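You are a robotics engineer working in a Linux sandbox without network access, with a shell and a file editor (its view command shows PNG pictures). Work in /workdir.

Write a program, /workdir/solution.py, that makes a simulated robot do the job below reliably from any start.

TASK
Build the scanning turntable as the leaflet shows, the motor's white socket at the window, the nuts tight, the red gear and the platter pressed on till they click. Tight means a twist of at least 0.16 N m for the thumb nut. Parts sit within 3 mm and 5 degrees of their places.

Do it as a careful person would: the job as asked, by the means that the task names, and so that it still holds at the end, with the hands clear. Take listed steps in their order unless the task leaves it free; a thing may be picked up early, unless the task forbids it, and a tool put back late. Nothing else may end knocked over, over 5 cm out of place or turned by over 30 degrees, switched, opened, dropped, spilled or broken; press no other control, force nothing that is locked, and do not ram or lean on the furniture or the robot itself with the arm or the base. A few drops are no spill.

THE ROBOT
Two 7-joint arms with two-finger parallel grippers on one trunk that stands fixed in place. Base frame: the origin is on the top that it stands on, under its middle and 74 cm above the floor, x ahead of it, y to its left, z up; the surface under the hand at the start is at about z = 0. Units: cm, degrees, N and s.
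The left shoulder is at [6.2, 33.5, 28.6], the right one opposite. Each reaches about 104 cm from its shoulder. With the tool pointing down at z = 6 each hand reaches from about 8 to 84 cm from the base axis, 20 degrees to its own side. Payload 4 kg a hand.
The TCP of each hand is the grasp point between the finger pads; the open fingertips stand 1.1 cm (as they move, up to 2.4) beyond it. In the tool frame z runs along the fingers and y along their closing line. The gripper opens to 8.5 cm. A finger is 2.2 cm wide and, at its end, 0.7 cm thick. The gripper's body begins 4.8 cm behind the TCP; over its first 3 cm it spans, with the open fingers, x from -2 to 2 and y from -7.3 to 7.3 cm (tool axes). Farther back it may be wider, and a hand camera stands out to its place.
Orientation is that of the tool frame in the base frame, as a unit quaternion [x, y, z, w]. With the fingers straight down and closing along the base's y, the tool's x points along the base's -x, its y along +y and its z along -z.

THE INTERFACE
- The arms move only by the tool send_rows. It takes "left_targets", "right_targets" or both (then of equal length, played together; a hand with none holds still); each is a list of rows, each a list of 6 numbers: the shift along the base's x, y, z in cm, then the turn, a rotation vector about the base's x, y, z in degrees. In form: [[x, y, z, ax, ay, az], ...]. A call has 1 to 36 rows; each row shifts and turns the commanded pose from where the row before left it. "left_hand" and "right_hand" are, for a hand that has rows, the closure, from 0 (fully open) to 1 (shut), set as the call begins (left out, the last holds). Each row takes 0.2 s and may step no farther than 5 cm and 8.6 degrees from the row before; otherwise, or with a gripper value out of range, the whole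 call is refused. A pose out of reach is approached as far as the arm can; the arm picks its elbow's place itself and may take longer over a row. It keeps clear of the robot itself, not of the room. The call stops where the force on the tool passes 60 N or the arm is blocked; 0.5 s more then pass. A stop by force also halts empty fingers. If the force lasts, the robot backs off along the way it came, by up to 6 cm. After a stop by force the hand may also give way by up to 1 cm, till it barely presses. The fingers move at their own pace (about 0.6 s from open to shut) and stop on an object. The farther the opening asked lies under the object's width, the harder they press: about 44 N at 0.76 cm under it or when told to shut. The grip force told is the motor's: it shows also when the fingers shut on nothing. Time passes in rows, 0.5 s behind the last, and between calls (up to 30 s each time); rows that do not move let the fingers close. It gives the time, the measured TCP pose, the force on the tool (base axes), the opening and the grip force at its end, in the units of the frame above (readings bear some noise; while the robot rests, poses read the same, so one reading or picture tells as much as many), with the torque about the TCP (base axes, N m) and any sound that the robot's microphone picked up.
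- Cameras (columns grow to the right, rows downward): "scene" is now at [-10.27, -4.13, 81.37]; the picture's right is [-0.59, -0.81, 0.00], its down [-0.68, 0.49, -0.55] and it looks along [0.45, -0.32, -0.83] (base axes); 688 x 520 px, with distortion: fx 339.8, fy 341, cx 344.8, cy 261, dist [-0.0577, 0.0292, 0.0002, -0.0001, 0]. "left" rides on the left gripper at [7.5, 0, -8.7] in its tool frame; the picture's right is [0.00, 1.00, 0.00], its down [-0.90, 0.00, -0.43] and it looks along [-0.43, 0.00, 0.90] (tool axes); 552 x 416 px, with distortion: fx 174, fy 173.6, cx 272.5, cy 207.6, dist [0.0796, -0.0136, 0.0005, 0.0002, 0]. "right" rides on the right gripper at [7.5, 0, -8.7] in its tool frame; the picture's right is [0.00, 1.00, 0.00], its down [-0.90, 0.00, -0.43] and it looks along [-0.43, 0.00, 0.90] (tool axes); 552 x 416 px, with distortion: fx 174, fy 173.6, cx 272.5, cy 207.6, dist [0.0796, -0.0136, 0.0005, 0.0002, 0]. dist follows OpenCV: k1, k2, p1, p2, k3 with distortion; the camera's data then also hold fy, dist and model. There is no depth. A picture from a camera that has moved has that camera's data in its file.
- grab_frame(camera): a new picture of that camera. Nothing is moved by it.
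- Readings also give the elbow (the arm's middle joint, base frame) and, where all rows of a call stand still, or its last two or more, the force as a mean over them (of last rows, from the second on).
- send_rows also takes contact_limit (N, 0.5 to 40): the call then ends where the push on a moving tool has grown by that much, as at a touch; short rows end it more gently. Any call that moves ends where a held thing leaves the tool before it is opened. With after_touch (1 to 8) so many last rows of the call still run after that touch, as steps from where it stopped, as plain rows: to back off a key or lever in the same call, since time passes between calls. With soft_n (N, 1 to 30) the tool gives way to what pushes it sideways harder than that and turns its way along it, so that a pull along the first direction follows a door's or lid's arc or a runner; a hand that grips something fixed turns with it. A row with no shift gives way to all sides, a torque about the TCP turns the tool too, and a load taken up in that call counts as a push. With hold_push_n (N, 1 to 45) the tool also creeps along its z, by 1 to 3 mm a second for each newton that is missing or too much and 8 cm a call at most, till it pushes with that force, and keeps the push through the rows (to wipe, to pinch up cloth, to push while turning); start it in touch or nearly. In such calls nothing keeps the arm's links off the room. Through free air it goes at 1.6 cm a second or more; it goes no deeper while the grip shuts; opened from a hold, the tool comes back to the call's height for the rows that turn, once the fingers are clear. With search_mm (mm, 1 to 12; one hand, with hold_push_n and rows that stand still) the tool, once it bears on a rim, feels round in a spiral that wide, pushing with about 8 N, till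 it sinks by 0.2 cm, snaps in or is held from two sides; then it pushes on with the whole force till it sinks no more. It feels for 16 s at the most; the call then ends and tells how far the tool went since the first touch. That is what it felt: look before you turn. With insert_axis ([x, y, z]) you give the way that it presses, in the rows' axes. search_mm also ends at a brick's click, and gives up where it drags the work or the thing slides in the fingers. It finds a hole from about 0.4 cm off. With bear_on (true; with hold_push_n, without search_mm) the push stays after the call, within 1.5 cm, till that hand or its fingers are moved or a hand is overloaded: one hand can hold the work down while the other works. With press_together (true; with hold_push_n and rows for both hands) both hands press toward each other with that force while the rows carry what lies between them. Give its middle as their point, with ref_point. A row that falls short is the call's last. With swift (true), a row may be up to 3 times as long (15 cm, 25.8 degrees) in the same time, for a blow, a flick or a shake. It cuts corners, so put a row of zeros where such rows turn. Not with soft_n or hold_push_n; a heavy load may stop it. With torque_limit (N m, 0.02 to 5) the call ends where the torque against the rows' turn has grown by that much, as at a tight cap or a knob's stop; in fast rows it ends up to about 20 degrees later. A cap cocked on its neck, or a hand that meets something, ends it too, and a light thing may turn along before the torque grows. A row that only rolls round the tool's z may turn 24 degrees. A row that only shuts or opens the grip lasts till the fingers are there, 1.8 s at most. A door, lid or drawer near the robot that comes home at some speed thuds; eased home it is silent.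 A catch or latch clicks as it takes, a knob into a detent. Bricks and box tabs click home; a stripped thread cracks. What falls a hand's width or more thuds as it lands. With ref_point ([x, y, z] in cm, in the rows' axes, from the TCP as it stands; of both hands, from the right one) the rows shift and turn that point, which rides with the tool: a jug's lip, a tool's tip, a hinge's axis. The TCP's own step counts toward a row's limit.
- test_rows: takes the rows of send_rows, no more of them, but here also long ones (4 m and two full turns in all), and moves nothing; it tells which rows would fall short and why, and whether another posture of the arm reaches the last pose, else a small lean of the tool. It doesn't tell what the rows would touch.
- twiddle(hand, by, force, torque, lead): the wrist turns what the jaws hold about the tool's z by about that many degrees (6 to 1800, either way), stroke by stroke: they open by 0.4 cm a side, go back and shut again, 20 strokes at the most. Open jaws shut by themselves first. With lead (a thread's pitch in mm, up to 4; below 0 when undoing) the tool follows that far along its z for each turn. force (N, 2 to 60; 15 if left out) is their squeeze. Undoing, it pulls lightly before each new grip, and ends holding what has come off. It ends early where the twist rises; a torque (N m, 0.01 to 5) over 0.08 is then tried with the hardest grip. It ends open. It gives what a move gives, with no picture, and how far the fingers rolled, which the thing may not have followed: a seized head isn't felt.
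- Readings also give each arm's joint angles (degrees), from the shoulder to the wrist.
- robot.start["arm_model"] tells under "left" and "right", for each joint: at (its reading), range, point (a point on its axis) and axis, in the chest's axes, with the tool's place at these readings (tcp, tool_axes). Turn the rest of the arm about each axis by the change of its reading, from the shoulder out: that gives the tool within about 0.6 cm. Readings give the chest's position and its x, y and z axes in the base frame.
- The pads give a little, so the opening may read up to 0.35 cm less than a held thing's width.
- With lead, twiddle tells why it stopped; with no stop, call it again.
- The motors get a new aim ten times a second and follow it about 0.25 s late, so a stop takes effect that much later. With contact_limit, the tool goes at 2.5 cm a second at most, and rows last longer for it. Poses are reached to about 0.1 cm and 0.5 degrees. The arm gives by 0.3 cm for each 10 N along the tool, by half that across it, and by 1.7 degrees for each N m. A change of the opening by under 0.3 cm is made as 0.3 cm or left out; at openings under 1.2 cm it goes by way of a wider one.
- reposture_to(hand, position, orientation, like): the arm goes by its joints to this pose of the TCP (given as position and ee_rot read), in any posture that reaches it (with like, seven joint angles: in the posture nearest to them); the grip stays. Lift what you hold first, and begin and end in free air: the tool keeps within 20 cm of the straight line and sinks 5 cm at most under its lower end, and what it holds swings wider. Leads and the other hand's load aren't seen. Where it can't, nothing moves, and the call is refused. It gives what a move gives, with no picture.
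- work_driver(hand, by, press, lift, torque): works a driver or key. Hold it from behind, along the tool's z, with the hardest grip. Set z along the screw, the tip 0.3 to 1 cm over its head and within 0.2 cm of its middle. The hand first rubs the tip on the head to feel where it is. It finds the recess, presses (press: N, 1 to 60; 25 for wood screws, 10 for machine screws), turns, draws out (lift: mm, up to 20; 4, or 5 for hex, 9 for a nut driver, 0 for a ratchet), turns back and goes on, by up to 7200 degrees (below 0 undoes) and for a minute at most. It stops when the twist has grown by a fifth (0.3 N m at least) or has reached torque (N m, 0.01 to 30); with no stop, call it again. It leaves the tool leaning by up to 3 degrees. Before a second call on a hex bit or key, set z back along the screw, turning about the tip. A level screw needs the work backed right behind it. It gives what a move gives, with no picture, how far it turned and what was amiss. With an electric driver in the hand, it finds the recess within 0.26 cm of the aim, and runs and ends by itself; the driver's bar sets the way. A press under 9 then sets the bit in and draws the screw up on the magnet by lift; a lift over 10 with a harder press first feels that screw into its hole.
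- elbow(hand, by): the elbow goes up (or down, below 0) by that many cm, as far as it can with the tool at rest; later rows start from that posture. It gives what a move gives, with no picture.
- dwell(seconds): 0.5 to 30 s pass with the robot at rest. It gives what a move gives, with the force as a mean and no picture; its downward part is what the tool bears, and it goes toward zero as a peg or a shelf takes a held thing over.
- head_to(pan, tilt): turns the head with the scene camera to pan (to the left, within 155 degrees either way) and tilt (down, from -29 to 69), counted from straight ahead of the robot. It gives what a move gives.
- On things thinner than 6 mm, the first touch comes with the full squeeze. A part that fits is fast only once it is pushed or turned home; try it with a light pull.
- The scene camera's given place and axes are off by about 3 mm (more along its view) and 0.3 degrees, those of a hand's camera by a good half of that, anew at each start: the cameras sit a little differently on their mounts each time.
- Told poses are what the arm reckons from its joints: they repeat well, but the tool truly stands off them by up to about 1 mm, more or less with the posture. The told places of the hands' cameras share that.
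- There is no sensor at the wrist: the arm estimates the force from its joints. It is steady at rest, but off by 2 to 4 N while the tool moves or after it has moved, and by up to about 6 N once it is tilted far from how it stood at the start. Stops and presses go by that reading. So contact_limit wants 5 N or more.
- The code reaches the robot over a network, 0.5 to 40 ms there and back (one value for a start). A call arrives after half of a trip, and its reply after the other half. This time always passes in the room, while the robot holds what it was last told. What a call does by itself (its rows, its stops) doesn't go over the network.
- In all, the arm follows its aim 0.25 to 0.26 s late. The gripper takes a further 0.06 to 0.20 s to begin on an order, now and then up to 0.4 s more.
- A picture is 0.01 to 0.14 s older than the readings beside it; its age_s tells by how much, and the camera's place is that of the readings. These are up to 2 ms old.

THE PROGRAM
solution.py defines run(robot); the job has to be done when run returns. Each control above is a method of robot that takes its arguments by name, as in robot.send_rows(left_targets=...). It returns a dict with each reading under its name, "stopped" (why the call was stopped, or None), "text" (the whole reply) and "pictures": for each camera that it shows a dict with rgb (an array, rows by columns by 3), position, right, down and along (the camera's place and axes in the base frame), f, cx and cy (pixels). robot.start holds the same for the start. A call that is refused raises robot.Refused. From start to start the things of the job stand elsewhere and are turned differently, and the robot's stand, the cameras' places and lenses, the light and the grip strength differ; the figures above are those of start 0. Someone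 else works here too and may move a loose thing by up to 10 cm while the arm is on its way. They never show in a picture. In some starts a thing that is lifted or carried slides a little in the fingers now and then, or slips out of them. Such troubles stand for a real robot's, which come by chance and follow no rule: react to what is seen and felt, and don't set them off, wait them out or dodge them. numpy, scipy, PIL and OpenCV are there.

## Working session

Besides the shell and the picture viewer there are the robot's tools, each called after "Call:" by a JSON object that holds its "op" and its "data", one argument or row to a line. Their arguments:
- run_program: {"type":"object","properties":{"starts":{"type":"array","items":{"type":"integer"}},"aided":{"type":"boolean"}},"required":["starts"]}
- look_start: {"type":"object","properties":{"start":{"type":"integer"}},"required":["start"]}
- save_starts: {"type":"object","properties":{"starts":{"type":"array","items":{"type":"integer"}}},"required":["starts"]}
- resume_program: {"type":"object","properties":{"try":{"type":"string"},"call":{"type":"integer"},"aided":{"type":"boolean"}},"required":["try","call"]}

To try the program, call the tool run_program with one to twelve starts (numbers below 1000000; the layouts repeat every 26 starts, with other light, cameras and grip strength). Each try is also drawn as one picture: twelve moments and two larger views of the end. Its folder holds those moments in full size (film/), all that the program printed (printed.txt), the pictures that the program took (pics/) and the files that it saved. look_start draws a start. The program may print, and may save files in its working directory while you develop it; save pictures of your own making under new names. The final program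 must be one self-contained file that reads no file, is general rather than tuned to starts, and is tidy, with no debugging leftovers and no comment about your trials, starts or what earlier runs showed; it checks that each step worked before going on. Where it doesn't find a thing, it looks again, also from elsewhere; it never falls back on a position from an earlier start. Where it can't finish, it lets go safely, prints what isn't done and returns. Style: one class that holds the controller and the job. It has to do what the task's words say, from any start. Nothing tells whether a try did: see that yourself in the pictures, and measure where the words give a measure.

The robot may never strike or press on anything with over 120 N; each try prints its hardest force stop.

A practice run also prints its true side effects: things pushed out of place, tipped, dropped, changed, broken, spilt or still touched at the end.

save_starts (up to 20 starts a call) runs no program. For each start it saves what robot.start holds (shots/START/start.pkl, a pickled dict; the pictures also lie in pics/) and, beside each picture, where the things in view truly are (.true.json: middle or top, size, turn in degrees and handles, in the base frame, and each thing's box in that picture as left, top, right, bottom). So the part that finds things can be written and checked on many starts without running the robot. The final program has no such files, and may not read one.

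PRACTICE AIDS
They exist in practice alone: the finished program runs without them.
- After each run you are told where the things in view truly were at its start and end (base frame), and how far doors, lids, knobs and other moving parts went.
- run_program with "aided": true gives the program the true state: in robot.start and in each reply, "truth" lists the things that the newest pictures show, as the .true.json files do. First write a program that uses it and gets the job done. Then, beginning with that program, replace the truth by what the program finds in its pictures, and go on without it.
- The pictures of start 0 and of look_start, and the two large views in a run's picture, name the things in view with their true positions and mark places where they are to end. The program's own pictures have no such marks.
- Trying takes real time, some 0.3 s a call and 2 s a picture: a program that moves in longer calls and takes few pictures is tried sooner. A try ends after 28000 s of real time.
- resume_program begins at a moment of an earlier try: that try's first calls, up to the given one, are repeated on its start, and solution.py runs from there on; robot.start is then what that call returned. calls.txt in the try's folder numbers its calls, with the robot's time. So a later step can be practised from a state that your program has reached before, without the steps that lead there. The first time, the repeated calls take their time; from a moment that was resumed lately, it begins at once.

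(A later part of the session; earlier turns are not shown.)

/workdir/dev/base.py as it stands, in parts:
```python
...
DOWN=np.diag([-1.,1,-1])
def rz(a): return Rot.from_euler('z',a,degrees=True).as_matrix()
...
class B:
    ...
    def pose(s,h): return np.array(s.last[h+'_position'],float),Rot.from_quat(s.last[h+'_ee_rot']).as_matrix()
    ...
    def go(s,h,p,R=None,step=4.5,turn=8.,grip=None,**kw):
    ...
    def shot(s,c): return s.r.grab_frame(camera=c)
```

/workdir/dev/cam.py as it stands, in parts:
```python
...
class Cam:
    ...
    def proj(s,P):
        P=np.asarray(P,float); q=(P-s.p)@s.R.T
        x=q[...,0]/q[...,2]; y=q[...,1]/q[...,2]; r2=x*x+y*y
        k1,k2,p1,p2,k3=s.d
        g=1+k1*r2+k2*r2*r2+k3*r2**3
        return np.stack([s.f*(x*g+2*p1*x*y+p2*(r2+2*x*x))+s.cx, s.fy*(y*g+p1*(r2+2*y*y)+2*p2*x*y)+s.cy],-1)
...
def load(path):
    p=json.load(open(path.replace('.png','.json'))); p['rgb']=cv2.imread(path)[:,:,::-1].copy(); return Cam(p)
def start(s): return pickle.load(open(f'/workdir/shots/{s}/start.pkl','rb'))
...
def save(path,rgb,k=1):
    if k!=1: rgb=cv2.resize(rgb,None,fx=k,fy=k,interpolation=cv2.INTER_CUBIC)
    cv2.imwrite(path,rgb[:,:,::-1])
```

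Call:
{"op": "run_program", "data": {
  "starts": [0]
}}

```text
start 0: the program ran to its end; ended at 32 s after 28 calls; force stops 0; side effects: none; picture: runs/004_start0/film.png
truly, at the start (base frame, cm): turntable base middle [46.7, -16.7, 5.6], turned 0.0 degrees; turntable motor middle [34.5, -28.7, 4.3], turned 90.0 degrees; nylon spacer middle [59.2, -28.7, 2.1], turned 0.0 degrees; planet bearing middle [64.5, -28.7, 2.4], turned 0.0 degrees; planet gear middle [78.0, -32.7, 1.8], turned -118.0 degrees; nylon spacer middle [59.2, -23.9, 2.1], turned 0.0 degrees; planet bearing middle [64.5, -23.9, 2.4], turned 0.0 degrees; planet gear middle [71.7, -20.6, 1.8], turned 0.0 degrees; nylon spacer middle [59.2, -19.1, 2.1], turned 0.0 degrees; planet bearing middle [64.5, -19.1, 2.4], turned 0.0 degrees; planet gear middle [73.1, -9.9, 1.8], turned 90.0 degrees; ring gear middle [21.0, -25.5, 2.3], turned 0.0 degrees; gear bridge middle [61.7, -10.6, 1.9], turned 0.0 degrees; sun gear middle [34.9, -22.2, 2.6], turned 0.0 degrees; thumb nut middle [34.9, -36.7, 0.7], turned 65.0 degrees; thumb nut middle [45.1, -28.3, 1.9], turned -177.0 degrees
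truly, at the end (base frame, cm): turntable base middle [46.7, -16.7, 5.6], turned 0.0 degrees; turntable motor middle [34.5, -28.7, 4.3], turned 90.0 degrees; nylon spacer middle [59.2, -28.7, 2.1], turned 0.0 degrees; planet bearing middle [64.5, -28.7, 2.4], turned 0.0 degrees; planet gear middle [78.0, -32.7, 1.8], turned -118.0 degrees; nylon spacer middle [59.2, -23.9, 2.1], turned 0.0 degrees; planet bearing middle [64.5, -23.9, 2.4], turned 0.0 degrees; planet gear middle [71.7, -20.6, 1.8], turned 0.0 degrees; nylon spacer middle [59.2, -19.1, 2.1], turned 0.0 degrees; planet bearing middle [64.5, -19.1, 2.4], turned 0.0 degrees; planet gear middle [73.1, -9.9, 1.8], turned 90.0 degrees; ring gear middle [21.0, -25.5, 2.3], turned 0.0 degrees; gear bridge middle [61.7, -10.6, 1.9], turned 0.0 degrees; sun gear middle [34.9, -22.2, 2.6], turned 0.0 degrees; thumb nut middle [34.9, -36.7, 0.7], turned 65.0 degrees; thumb nut middle [45.1, -28.3, 1.9], turned -177.0 degrees
left_finger_gap: 8.52
left_finger_force: 0.0
left_joint angles: [-9.1, 19.4, -20.7, 63.5, 6.8, 98.2, 170.4]
left_elbow: [19.49, 35.72, 68.3]
right_position: [39.97, -21.97, 36.0]
right_ee_rot: [0.691, -0.613, -0.286, -0.254]
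right_contact_force: [2.1, 0.4, -0.3]
right_moment: [0.19, 0.33, -0.01]
right_finger_gap: 8.52
right_finger_force: 0.1
right_joint angles: [-64.0, 25.8, -68.2, 98.3, -21.6, 76.2, -79.8]
right_elbow: [13.01, -49.4, 66.69]
chest position: [-0.0, 0.01, 28.58]
chest axes: [[1.0, 0.0, 0.0], [0.0, 1.0, 0.0], [0.0, 0.0, 1.0]]
head pan, tilt: [-35.8, 56.4]
go right [35.61  7.31 23.93] err [-0.06 -0.04 -0.01] [0.2 0.2 0.2] F [0.9, -1.2, 1.3] gap 8.52 None [-10.1, 32.8, -57.1, 112.9, -26.8, 25.5, -97.4]
go right [46.04  8.54 23.93] err [ 0.13 -0.02 -0.08] [ 0.  -0.2  0.1] F [1.0, -1.1, 0.2] gap 8.52 None [-4.0, 40.3, -47.4, 94.2, -19.8, 37.1, -99.6]
go right [56.46  9.76 23.93] err [-0.08 -0.02  0.07] [-0.3  0.  -0.2] F [2.9, -1.6, 1.0] gap 8.52 None [1.6, 49.5, -41.5, 71.8, -14.5, 50.3, -102.5]
go right [66.89 10.99 23.93] err [-0.06  0.03 -0.  ] [ 0.1 -0.1  0. ] F [2.0, 0.1, 0.0] gap 8.52 None [9.6, 62.7, -35.9, 38.4, -12.0, 69.2, -104.1]
go right [67.3   7.49 17.89] err [0.03 0.06 0.07] [ 0.4 -0.2 -0.1] F [0.8, -0.9, 1.0] gap 8.52 None [4.5, 64.7, -36.5, 46.9, -13.0, 62.7, -97.1]
go right [56.88  6.26 17.89] err [ 0.01 -0.11  0.  ] [-0.4  0.  -0.5] F [0.7, 0.1, 1.1] gap 8.52 None [-2.7, 53.3, -41.2, 77.7, -15.5, 44.9, -95.0]
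go right [46.45  5.03 17.89] err [-0.04  0.01 -0.05] [-0.1 -0.   0.3] F [2.2, -1.4, 0.4] gap 8.52 None [-8.9, 46.2, -48.3, 100.0, -19.2, 31.1, -92.0]
go right [36.02  3.8  17.89] err [0.05 0.01 0.01] [-0.1  0.  -0.2] F [2.4, -0.4, 0.9] gap 8.52 None [-14.4, 41.1, -57.8, 119.2, -23.9, 17.0, -91.1]
go right [36.66 -1.65 13.18] err [0.08 0.03 0.05] [0.1 0.4 0.1] F [1.6, 0.8, -0.3] gap 8.52 None [20.4, 28.0, -21.5, 111.3, -5.5, 34.6, -117.7]
go right [36.69 -1.86  9.83] err [ 0.02  0.09 -0.02] [-0.2 -0.1  0.2] F [0.0, -0.3, 0.3] gap 8.52 None [21.9, 31.6, -20.0, 113.7, -4.7, 28.5, -117.5]
go right [47.12 -0.64  9.83] err [-0.04 -0.03 -0.07] [ 0.1 -0.1 -0.3] F [0.0, -0.6, 0.6] gap 8.52 None [17.9, 40.0, -18.9, 95.8, -2.3, 39.1, -113.7]
go right [57.54  0.59  9.83] err [ 0.02 -0.04  0.03] [-0.   0.2  0.4] F [-0.1, 0.0, 0.6] gap 8.52 None [16.6, 50.6, -18.3, 72.1, 0.0, 53.5, -110.8]
go right [67.97  1.82  9.83] err [-0.03  0.05 -0.07] [-0.   0.3  0. ] F [0.4, 0.4, 0.3] gap 8.52 None [18.7, 65.2, -15.5, 38.6, -0.2, 72.5, -108.1]
```

```bash
cd /workdir/dev; ls ../runs/004_start0 ../runs/004_start0/pics; cat ../runs/004_start0/calls.txt | head -8; cat > /tmp/l.py <<'E'
import sys; sys.path.insert(0,'/workdir/dev')
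from cam import *; import glob
o=np.array([31.2,-2.3,.2]); u=np.array([.993,.117,0]); v=np.array([-1.3,15.2,26.1]); v-=u*(u@v); v/=np.linalg.norm(v); n=np.cross(u,v)
fs=sorted(glob.glob('/workdir/runs/004_start0/pics/*right.png'))
fs=[f for f in fs if '000_' not in f]
print(fs)
K=48
def tile(f,uc,vc):
    c=load(f); U,V=np.meshgrid(uc+np.arange(-6*K,6*K)/K, vc-np.arange(-5*K,5*K)/K)
    uv=c.proj(o+U[...,None]*u+V[...,None]*v).astype('f4')
    return cv2.remap(c.rgb,uv[...,0],uv[...,1],cv2.INTER_LANCZOS4)
us=(5.5,16,26.5,37)
r1=[tile(fs[i],us[i],21.5) for i in range(4)]
r2=[tile(fs[7-i],us[i],13) for i in range(4)]
r3=[tile(fs[8+i],us[i],4.8) for i in range(4)]
for k,r in enumerate((r1,r2,r3)): save(f'/workdir/v/leaf{k}.png',np.vstack([np.hstack(r[:2]),np.hstack(r[2:])]))
E
python3 /tmp/l.py
```

```text
../runs/004_start0:
calls.txt
film
film.png
pics
printed.txt
solution.py

../runs/004_start0/pics:
000_left.json
000_left.png
000_right.json
000_right.png
000_scene.json
000_scene.png
006_right.json
006_right.png
008_right.json
008_right.png
010_right.json
010_right.png
013_right.json
013_right.png
015_right.json
015_right.png
017_right.json
017_right.png
019_right.json
019_right.png
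021_right.json
021_right.png
025_right.json
025_right.png
027_right.json
027_right.png
029_right.json
029_right.png
031_right.json
031_right.png
1 2.7 s send_rows
2 3.8 s send_rows
3 15.4 s reposture_to
4 17.6 s send_rows
5 17.6 s grab_frame
6 18.7 s send_rows
7 18.7 s grab_frame
8 20.0 s send_rows
['/workdir/runs/004_start0/pics/006_right.png', '/workdir/runs/004_start0/pics/008_right.png', '/workdir/runs/004_start0/pics/010_right.png', '/workdir/runs/004_start0/pics/013_right.png', '/workdir/runs/004_start0/pics/015_right.png', '/workdir/runs/004_start0/pics/017_right.png', '/workdir/runs/004_start0/pics/019_right.png', '/workdir/runs/004_start0/pics/021_right.png', '/workdir/runs/004_start0/pics/025_right.png', '/workdir/runs/004_start0/pics/027_right.png', '/workdir/runs/004_start0/pics/029_right.png', '/workdir/runs/004_start0/pics/031_right.png']
```

View /workdir/v/leaf0.png

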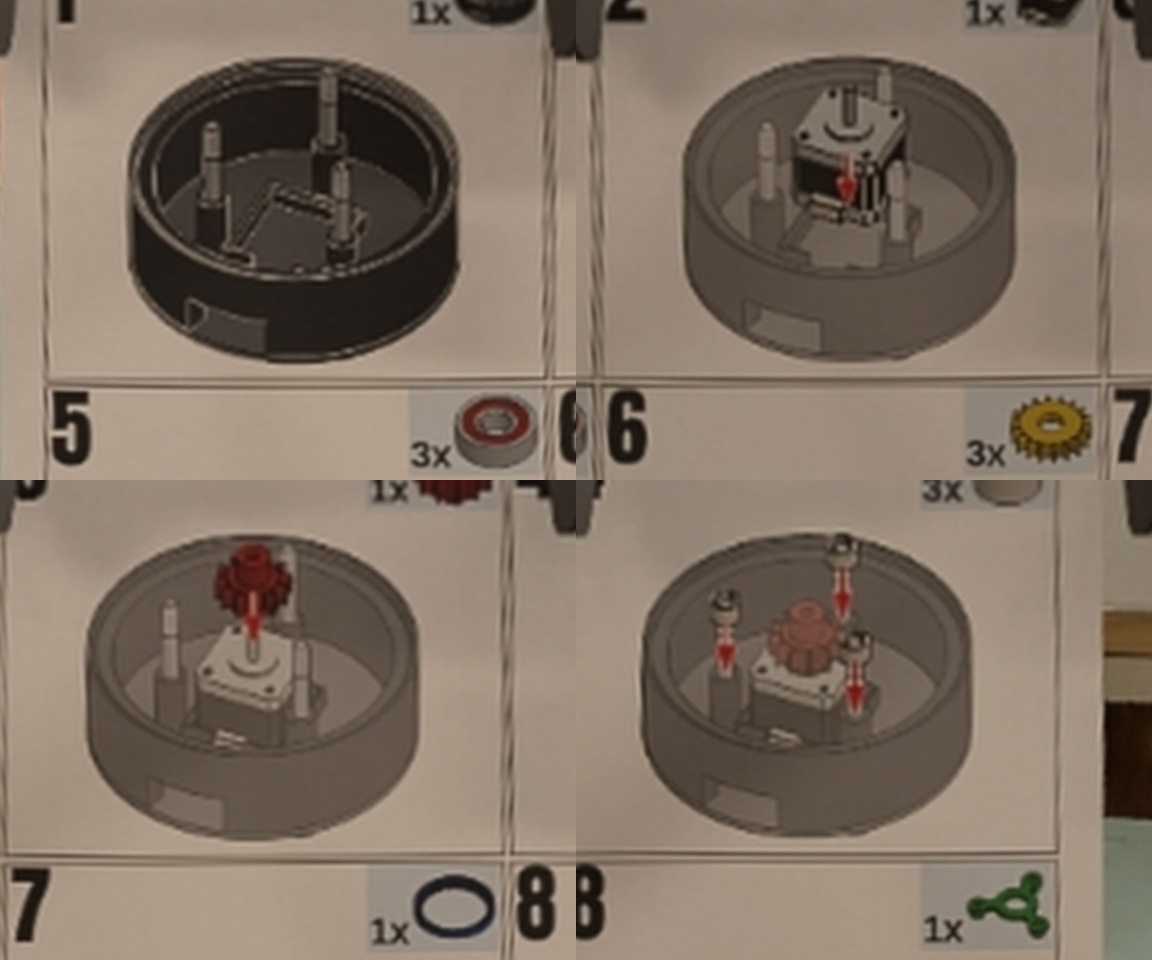

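View /workdir/v/leaf1.png

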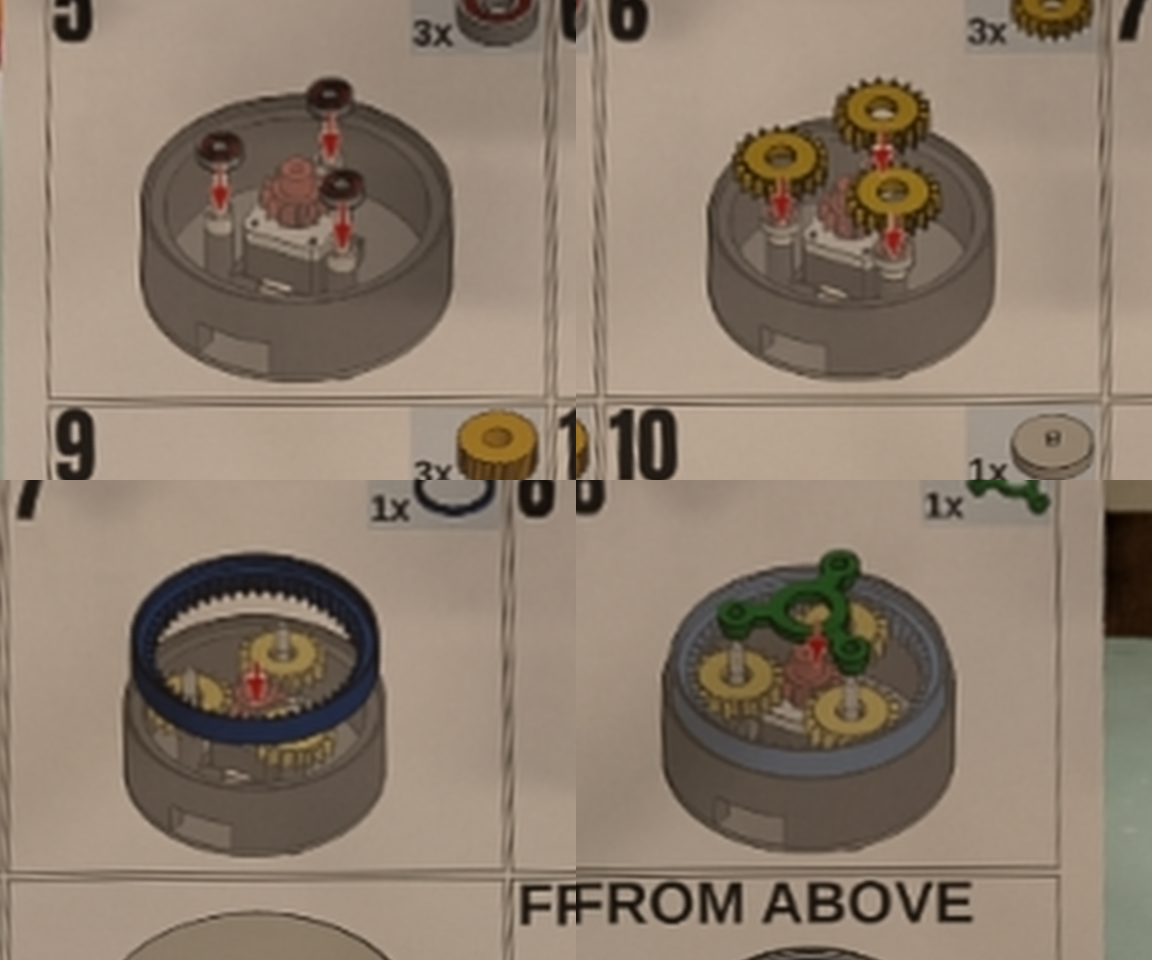

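View /workdir/v/leaf2.png

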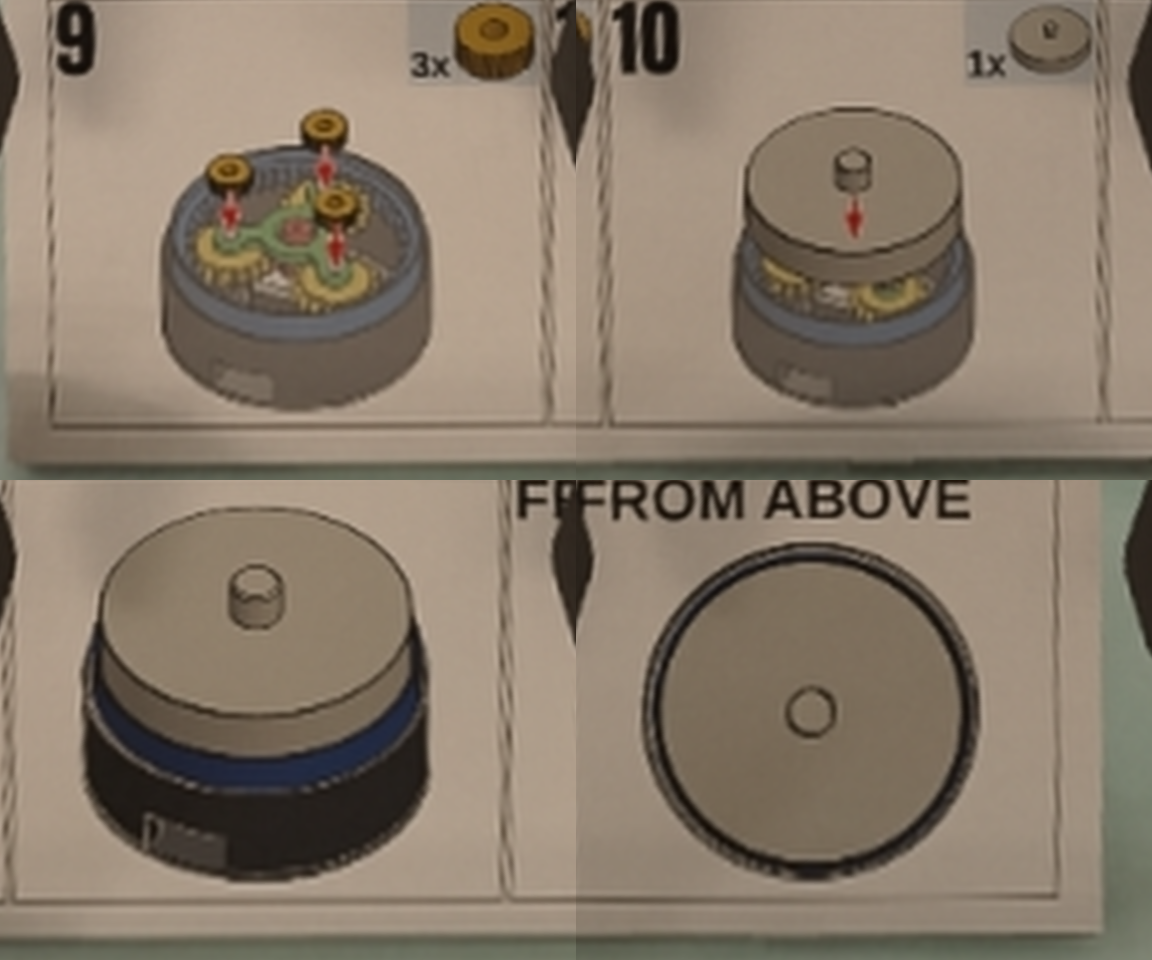

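```bash
cd /workdir; cat > solution.py <<'E'
import sys; sys.path.insert(0,'/workdir/dev')
from base import *; from kin import *
def run(robot):
    b=B(robot); a=Arm(robot.start,'right')
    print([ (t['name'],t['centre']) for t in robot.start['truth']['things']] if isinstance(robot.start['truth'],dict) and 'things' in robot.start['truth'] else robot.start['truth'])
    b.go('left',[50,30,42],DOWN)
    R=rz(180)@DOWN
    p=np.array([40,-25,30.])
    q=a.ik(p,R,[10,20,0,90,0,70,0]); print(q)
    b.last=robot.reposture_to(hand='right',position=list(p),orientation=list(Rot.from_matrix(R).as_quat()),like=list(q)); print(b.last['text'])
    def view(name,x,y,z,yaw=180,back=5.):
        R=rz(yaw)@DOWN
        t=np.array([x,y,z])-R[:,0]*back
        cur=b.pose('right')[0]
        if np.linalg.norm(cur[:2]-t[:2])>.5 or abs(Rot.from_matrix(R@b.pose('right')[1].T).magnitude())>.1:
            h=max(z,13,cur[2]); b.go('right',[cur[0],cur[1],h]); b.go('right',[t[0],t[1],h],R)
        b.go('right',t,R); r=b.shot('right'); print('SHOT',name,r.get('taken'))
    view('all',45,-20,25)
    view('base',46.7,-16.7,12.5,180)
    view('base',46.7,-16.7,12.5,90+10)
    view('base',46.7,-16.7,12.5,180)
    view('base',46.7,-16.7,12.5,270)
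    view('motor',34.5,-28.7,8.5,180)
    view('sun',34.9,-22.2,9,180)
    view('sun',34.9,-22.2,9,180,back=0)
    view('ring',21,-25.5,6,180)
    view('platter',28,-12,9,180)
    view('nut',45.1,-29.3,9,180,back=3)
    view('spacers',61.5,-24,5,180,back=2)
    view('bridge',61.7,-13.6,5,180,back=2)
    view('planet',71.7,-20.6,4.5,180,back=6)
    view('planet',71.7,-20.6,4.5,180,back=0)
E
```

```text
(no output)
```

Call:
{"op": "run_program", "data": {
  "starts": [0],
  "aided": true
}}

```text
start 0: the program ran to its end; ended at 64 s after 62 calls; force stops 0; side effects: none; picture: runs/005_start0/film.png
truly, at the start (base frame, cm): turntable base middle [46.7, -16.7, 5.6], turned 0.0 degrees; turntable motor middle [34.5, -28.7, 4.3], turned 90.0 degrees; nylon spacer middle [59.2, -28.7, 2.1], turned 0.0 degrees; planet bearing middle [64.5, -28.7, 2.4], turned 0.0 degrees; planet gear middle [78.0, -32.7, 1.8], turned -118.0 degrees; nylon spacer middle [59.2, -23.9, 2.1], turned 0.0 degrees; planet bearing middle [64.5, -23.9, 2.4], turned 0.0 degrees; planet gear middle [71.7, -20.6, 1.8], turned 0.0 degrees; nylon spacer middle [59.2, -19.1, 2.1], turned 0.0 degrees; planet bearing middle [64.5, -19.1, 2.4], turned 0.0 degrees; planet gear middle [73.1, -9.9, 1.8], turned 90.0 degrees; ring gear middle [21.0, -25.5, 2.3], turned 0.0 degrees; gear bridge middle [61.7, -10.6, 1.9], turned 0.0 degrees; sun gear middle [34.9, -22.2, 2.6], turned 0.0 degrees; thumb nut middle [34.9, -36.7, 0.7], turned 65.0 degrees; thumb nut middle [45.1, -28.3, 1.9], turned -177.0 degrees
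truly, at the end (base frame, cm): turntable base middle [46.7, -16.7, 5.6], turned 0.0 degrees; turntable motor middle [34.5, -28.7, 4.3], turned 90.0 degrees; nylon spacer middle [59.2, -28.7, 2.1], turned 0.0 degrees; planet bearing middle [64.5, -28.7, 2.4], turned 0.0 degrees; planet gear middle [78.0, -32.7, 1.8], turned -118.0 degrees; nylon spacer middle [59.2, -23.9, 2.1], turned 0.0 degrees; planet bearing middle [64.5, -23.9, 2.4], turned 0.0 degrees; planet gear middle [71.7, -20.6, 1.8], turned 0.0 degrees; nylon spacer middle [59.2, -19.1, 2.1], turned 0.0 degrees; planet bearing middle [64.5, -19.1, 2.4], turned 0.0 degrees; planet gear middle [73.1, -9.9, 1.8], turned 90.0 degrees; ring gear middle [21.0, -25.5, 2.3], turned 0.0 degrees; gear bridge middle [61.7, -10.6, 1.9], turned 0.0 degrees; sun gear middle [34.9, -22.2, 2.6], turned 0.0 degrees; thumb nut middle [34.9, -36.7, 0.7], turned 65.0 degrees; thumb nut middle [45.1, -28.3, 1.9], turned -177.0 degrees
8.52 None [24.7, 14.9, -30.9, 131.9, 12.9, 35.7, -65.2]
go right [ 23. -12.   9.] err [-0.05 -0.12 -0.06] [0.2 0.1 0. ] F [-0.5, 0.0, -0.2] gap 8.52 None [30.0, 21.3, -25.5, 135.5, 20.0, 26.5, -72.1]
SHOT platter 
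go right [ 22.95 -12.12  13.  ] err [0.03 0.04 0.05] [-0.2 -0.2 -0. ] F [0.0, -0.4, -1.2] gap 8.52 None [24.6, 14.7, -30.9, 132.0, 13.0, 35.9, -65.2]
go right [ 42.1 -29.3  13. ] err [ 0.06  0.11 -0.05] [0.  0.1 0.1] F [0.6, -0.6, 0.3] gap 8.52 None [-12.7, 24.3, -24.4, 116.2, 14.5, 42.5, -20.5]
go right [ 42.1 -29.3   9. ] err [ 0.01 -0.09  0.04] [0.  0.1 0.1] F [-0.1, 1.0, -0.1] gap 8.52 None [-10.5, 28.8, -21.5, 119.0, 17.7, 35.3, -23.1]
SHOT nut 
go right [ 42.11 -29.39  13.  ] err [-0.05  0.    0.01] [0. 0. 0.] F [0.5, 0.2, -0.5] gap 8.52 None [-12.8, 24.1, -24.1, 116.5, 14.2, 42.3, -19.9]
go right [ 59.5 -24.   13. ] err [ 0.08  0.   -0.04] [0.  0.3 0.1] F [0.1, -1.2, -0.8] gap 8.52 None [-2.7, 43.3, -21.7, 79.8, 16.8, 60.4, -21.9]
go right [ 59.5 -24.    5. ] err [-0.02  0.05  0.03] [-0.3 -0.3 -0.3] F [-0.3, -1.1, 0.1] gap 8.52 None [-0.9, 49.1, -18.6, 84.6, 19.0, 49.2, -24.6]
SHOT spacers 
go right [ 59.48 -23.95  13.  ] err [-0.01 -0.01  0.05] [ 0.1 -0.   0. ] F [0.6, 0.3, -0.1] gap 8.52 None [-1.8, 42.5, -20.3, 80.8, 16.1, 59.3, -22.2]
go right [ 59.7 -13.6  13. ] err [ 0.    0.08 -0.03] [ 0.1 -0.1  0.2] F [0.7, -0.3, -0.5] gap 8.52 None [8.9, 46.2, -21.0, 73.4, 16.8, 63.2, -31.4]
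go right [ 59.7 -13.6   5. ] err [ 0.1  -0.12 -0.03] [ 0.1 -0.1 -0.3] F [0.5, -0.6, 0.9] gap 8.52 None [9.8, 52.2, -18.6, 77.4, 18.2, 53.2, -32.9]
SHOT bridge 
go right [ 59.8  -13.72  13.  ] err [-0.15 -0.04  0.02] [-0.1  0.  -0.1] F [-0.3, 0.0, -1.2] gap 8.52 None [8.6, 46.1, -21.4, 73.6, 17.2, 63.2, -32.0]
go right [ 65.7 -20.6  13. ] err [ 0.11 -0.02 -0.05] [0.3 0.3 0.2] F [-0.4, 0.8, -0.3] gap 8.52 None [2.2, 51.7, -20.9, 61.9, 17.0, 69.4, -21.5]
go right [ 65.7 -20.6   4.5] err [-0.07  0.01  0.02] [-0.2 -0.1  0.1] F [1.5, -0.8, 0.6] gap 8.52 None [3.1, 56.9, -18.6, 67.3, 18.5, 58.5, -23.3]
SHOT planet 
go right [ 65.63 -20.59  13.  ] err [ 0.07  0.09 -0.11] [ 0.1 -0.1  0. ] F [-0.2, -0.3, -0.2] gap 8.52 None [3.1, 51.1, -19.4, 62.8, 16.4, 68.4, -21.6]
go right [ 71.7 -20.6  13. ] err [ 0.03 -0.07  0.15] [-0.1 -0.2  0.1] F [0.5, -0.5, 0.9] gap 8.52 None [4.5, 60.3, -19.7, 42.2, 17.5, 79.4, -17.7]
go right [ 71.7 -20.6   4.5] err [-0.05  0.08  0.02] [-0.2  0.5 -0.3] F [1.2, -0.9, -0.4] gap 8.52 None [4.6, 65.4, -18.2, 47.2, 17.7, 69.9, -19.1]
SHOT planet
```

```bash
cd /workdir; head -3 runs/005_start0/printed.txt; grep -n "err" runs/005_start0/printed.txt | head -24; ls runs/005_start0/pics | grep png; cat > dev/mont.py <<'E'
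import sys,cv2,numpy as np
# mont.py out scale cols x0,y0,x1,y1 files...
out,k,cols,box=sys.argv[1],float(sys.argv[2]),int(sys.argv[3]),sys.argv[4]
ims=[]
for f in sys.argv[5:]:
    im=cv2.imread(f)
    if box!='-':
        x0,y0,x1,y1=map(int,box.split(',')); im=im[y0:y1,x0:x1]
    im=cv2.resize(im,None,fx=k,fy=k,interpolation=cv2.INTER_CUBIC if k>1 else cv2.INTER_AREA)
    cv2.putText(im,f.split('/')[-1][:-4],(3,14),0,.5,(0,255,255),1); ims.append(im)
while len(ims)%cols: ims.append(ims[0]*0)
cv2.imwrite(out,np.vstack([np.hstack(ims[i:i+cols]) for i in range(0,len(ims),cols)]))
E
F=($(ls runs/005_start0/pics/*right.png)); python3 dev/mont.py v/a.png 2.2 2 110,0,440,260 ${F[@]:2:4}; python3 dev/mont.py v/b.png 2.2 2 110,0,440,260 ${F[@]:6:4};  python3 dev/mont.py v/c.png 2.2 2 110,0,440,260 ${F[@]:10:6}
```

```text
[{'name': 'turntable base', 'centre': [46.7, -16.7, 5.6], 'size': [15.0, 15.0, 8.8], 'yaw': 0.0, 'tilt': 0, 'foot_top_z': [1.2, 10.0]}, {'name': 'turntable motor', 'centre': [34.5, -28.7, 4.3], 'size': [4.2, 4.8, 6.2], 'yaw': 90.0, 'tilt': 0, 'foot_top_z': [1.2, 7.4]}, {'name': 'nylon spacer', 'centre': [59.2, -28.7, 2.1], 'size': [1.4, 1.4, 1.0], 'yaw': 0.0, 'tilt': 0, 'foot_top_z': [1.6, 2.6]}, {'name': 'planet bearing', 'centre': [64.5, -28.7, 2.4], 'size': [2.2, 2.2, 0.7], 'yaw': 0.0, 'tilt': 0, 'foot_top_z': [2.0, 2.7]}, {'name': 'planet gear', 'centre': [78.0, -32.7, 1.8], 'size': [5.0, 4.9, 1.2], 'yaw': -118.0, 'tilt': 0, 'foot_top_z': [1.2, 2.4]}, {'name': 'nylon spacer', 'centre': [59.2, -23.9, 2.1], 'size': [1.4, 1.4, 1.0], 'yaw': 0.0, 'tilt': 0, 'foot_top_z': [1.6, 2.6]}, {'name': 'planet bearing', 'centre': [64.5, -23.9, 2.4], 'size': [2.2, 2.2, 0.7], 'yaw': 0.0, 'tilt': 0, 'foot_top_z': [2.0, 2.7]}, {'name': 'planet gear', 'centre': [71.7, -20.6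, 1.8], 'size': [5.0, 4.9, 1.2], 'yaw': 0.0, 'tilt': 0, 'foot_top_z': [1.2, 2.4]}, {'name': 'nylon spacer', 'centre': [59.2, -19.1, 2.1], 'size': [1.4, 1.4, 1.0], 'yaw': 0.0, 'tilt': 0, 'foot_top_z': [1.6, 2.6]}, {'name': 'planet bearing', 'centre': [64.5, -19.1, 2.4], 'size': [2.2, 2.2, 0.7], 'yaw': 0.0, 'tilt': 0, 'foot_top_z': [2.0, 2.7]}, {'name': 'planet gear', 'centre': [73.1, -9.9, 1.8], 'size': [5.0, 4.9, 1.2], 'yaw': 90.0, 'tilt': 0, 'foot_top_z': [1.2, 2.4]}, {'name': 'ring gear', 'centre': [21.0, -25.5, 2.3], 'size': [14.2, 14.2, 2.1], 'yaw': 0.0, 'tilt': 0, 'foot_top_z': [1.2, 3.3]}, {'name': 'gear bridge', 'centre': [61.7, -10.6, 1.9], 'size': [8.5, 7.6, 1.3], 'yaw': 0.0, 'tilt': 0, 'foot_top_z': [1.2, 2.5]}, {'name': 'sun gear', 'centre': [34.9, -22.2, 2.6], 'size': [3.5, 3.5, 2.7], 'yaw': 0.0, 'tilt': 0, 'foot_top_z': [1.2, 3.9]}, {'name': 'thumb nut', 'centre': [34.9, -36.7, 0.7], 'size': [2.4, 2.4, 1.4], 'yaw': 65.0, 'tilt': 0, 'foot_top_z': [0.0, 1.4]}, {'name': 'thumb nut', 'centre': [45.1, -28.3, 1.9], 'size': [2.4, 2.4, 1.4], 'yaw': -177.0, 'tilt': 0, 'foot_top_z': [1.2, 2.6]}]
go left [50 30 42] err [ 0.05 -0.14 -0.09] [0. 0. 0.] F [0.9, 0.5, 0.1] gap 8.52 None [-9.0, 19.4, -20.7, 63.5, 6.8, 98.2, 170.4]
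[ 1.36897334e+01  6.70162995e+00  7.73672175e-01  1.00717755e+02
2:go left [50 30 42] err [ 0.05 -0.14 -0.09] [0. 0. 0.] F [0.9, 0.5, 0.1] gap 8.52 None [-9.0, 19.4, -20.7, 63.5, 6.8, 98.2, 170.4]
25:go right [ 40.01 -25.01  30.03] err [0.   0.   0.02] [-0.   0.   0.1] F [-0.6, 0.0, 1.2] gap 8.52 None [15.4, 6.7, 2.4, 100.7, 0.1, 72.6, -12.9]
26:go right [ 40.   -20.    30.03] err [-0.01  0.06 -0.07] [ 0.3  0.1 -0.3] F [0.2, -1.3, -0.5] gap 8.52 None [20.1, 8.7, -0.5, 98.5, -0.2, 72.8, -20.9]
27:go right [ 40. -20.  25.] err [-0.01 -0.02  0.05] [0.  0.3 0.2] F [-0.7, 0.3, 0.5] gap 8.52 None [20.0, 11.4, -0.8, 104.7, 0.1, 64.1, -20.6]
29:go right [ 39.99 -20.02  25.05] err [-0.02 -0.01  0.02] [-0.  -0.1 -0.1] F [-0.6, 0.3, 0.4] gap 8.52 None [20.0, 11.3, -0.8, 104.8, 0.1, 64.1, -20.6]
30:go right [ 41.7  -16.7   25.05] err [ 0.04  0.03 -0.04] [-0.3 -0.1  0.1] F [0.4, -0.7, -0.6] gap 8.52 None [23.3, 15.0, -1.8, 100.0, 1.0, 65.1, -25.3]
31:go right [ 41.7 -16.7  12.5] err [-0.06 -0.03 -0.06] [ 0.2 -0.   0.1] F [0.9, 0.4, -0.6] gap 8.52 None [22.8, 25.3, -1.9, 112.3, 0.9, 42.3, -24.9]
33:go right [ 41.64 -16.73  13.  ] err [0.07 0.03 0.03] [ 0.2 -0.2 -0. ] F [0.8, -0.8, -0.7] gap 8.52 None [22.6, 24.6, -2.0, 112.1, 0.7, 42.9, -24.8]
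34:go right [ 45.83 -11.78  13.  ] err [-0.07 -0.02  0.02] [ 0.3  0.2 -0.3] F [1.0, -0.8, 0.9] gap 8.52 None [41.0, 31.3, 19.4, 101.2, -13.5, 49.8, -95.7]
35:go right [ 45.83 -11.78  12.5 ] err [0.01 0.04 0.03] [-0.4  0.   0.3] F [1.3, 0.1, -0.1] gap 8.52 None [41.4, 32.0, 19.5, 101.2, -13.0, 49.3, -95.8]
37:go right [ 45.84 -11.74  13.  ] err [ 0.   -0.01  0.02] [ 0.  -0.2  0. ] F [1.0, 0.3, -1.0] gap 8.52 None [41.5, 31.5, 19.6, 100.9, -12.8, 49.9, -95.9]
38:go right [ 41.7 -16.7  13. ] err [ 0.03 -0.01  0.03] [-0.3  0.1 -0.3] F [0.6, -0.1, -0.2] gap 8.52 None [23.4, 25.0, -1.5, 111.4, 1.2, 43.9, -25.8]
39:go right [ 41.7 -16.7  12.5] err [-0.01  0.08 -0.04] [ 0.1 -0.1  0.3] F [-0.1, -1.3, 1.0] gap 8.52 None [23.1, 25.4, -1.8, 112.3, 1.0, 42.2, -25.2]
41:go right [ 41.69 -16.62  13.  ] err [ 0.06 -0.06  0.  ] [ 0.1 -0.1 -0.1] F [-0.5, -0.4, -0.1] gap 8.52 None [22.9, 24.7, -1.8, 111.9, 1.0, 43.1, -25.0]
42:go right [ 46.7 -21.7  13. ] err [-0.08 -0.02 -0.04] [-0.2  0.   0.2] F [-0.2, 0.6, -0.1] gap 8.52 None [-2.0, 30.4, -25.0, 105.7, 17.1, 47.6, 58.5]
43:go right [ 46.7 -21.7  12.5] err [0.01 0.1  0.06] [-0.2 -0.1  0. ] F [-0.4, 0.0, 0.7] gap 8.52 None [-1.6, 30.9, -24.7, 105.8, 17.4, 47.0, 58.0]
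45:go right [ 46.71 -21.6   13.  ] err [ 0.   -0.11  0.02] [0. 0. 0.] F [-0.2, -0.2, 0.0] gap 8.52 None [-2.0, 30.4, -25.0, 105.5, 17.1, 47.7, 58.4]
46:go right [ 29.5 -28.7  13. ] err [ 0.03  0.04 -0.04] [ 0.2 -0.1 -0.5] F [1.9, 0.9, -1.1] gap 8.52 None [5.7, 9.1, -4.8, 137.5, 1.1, 33.3, -11.7]
47:go right [ 29.5 -28.7   8.5] err [0.02 0.01 0.08] [-0.2  0.3  0.1] F [0.3, 0.0, 0.5] gap 8.52 None [7.3, 17.4, -3.7, 141.0, 3.5, 21.9, -14.0]
49:go right [ 29.52 -28.69  13.  ] err [0.08 0.02 0.03] [ 0.  -0.5  0.1] F [0.3, 0.0, -0.4] gap 8.52 None [6.0, 9.1, -4.9, 137.2, 1.8, 33.6, -12.2]
50:go right [ 29.9 -22.2  13. ] err [-0.07  0.06 -0.08] [0.  0.3 0.1] F [0.4, 0.0, -0.6] gap 8.52 None [16.9, 12.1, -8.3, 133.6, 2.7, 34.8, -27.1]
51:go right [ 29.9 -22.2   9. ] err [-0.01 -0.02  0.01] [-0.1 -0.1  0. ] F [-0.1, -0.4, -0.4] gap 8.52 None [18.7, 18.5, -6.6, 137.1, 5.3, 24.6, -29.8]
53:go right [ 29.89 -22.22  13.  ] err [-0.05 -0.08  0.05] [ 0.  -0.1  0. ] F [0.3, 0.3, -0.8] gap 8.52 None [17.2, 11.5, -8.0, 134.0, 3.2, 34.4, -27.6]
54:go right [ 34.9 -22.2  13. ] err [ 0.13  0.03 -0.04] [0.2 0.3 0.1] F [-1.1, -0.8, 0.3] gap 8.52 None [14.1, 16.9, -7.1, 125.9, 2.9, 37.6, -23.1]
000_left.png
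000_right.png
000_scene.png
007_right.png
012_right.png
016_right.png
021_right.png
026_right.png
030_right.png
035_right.png
039_right.png
044_right.png
048_right.png
053_right.png
058_right.png
062_right.png
067_right.png
072_right.png
```

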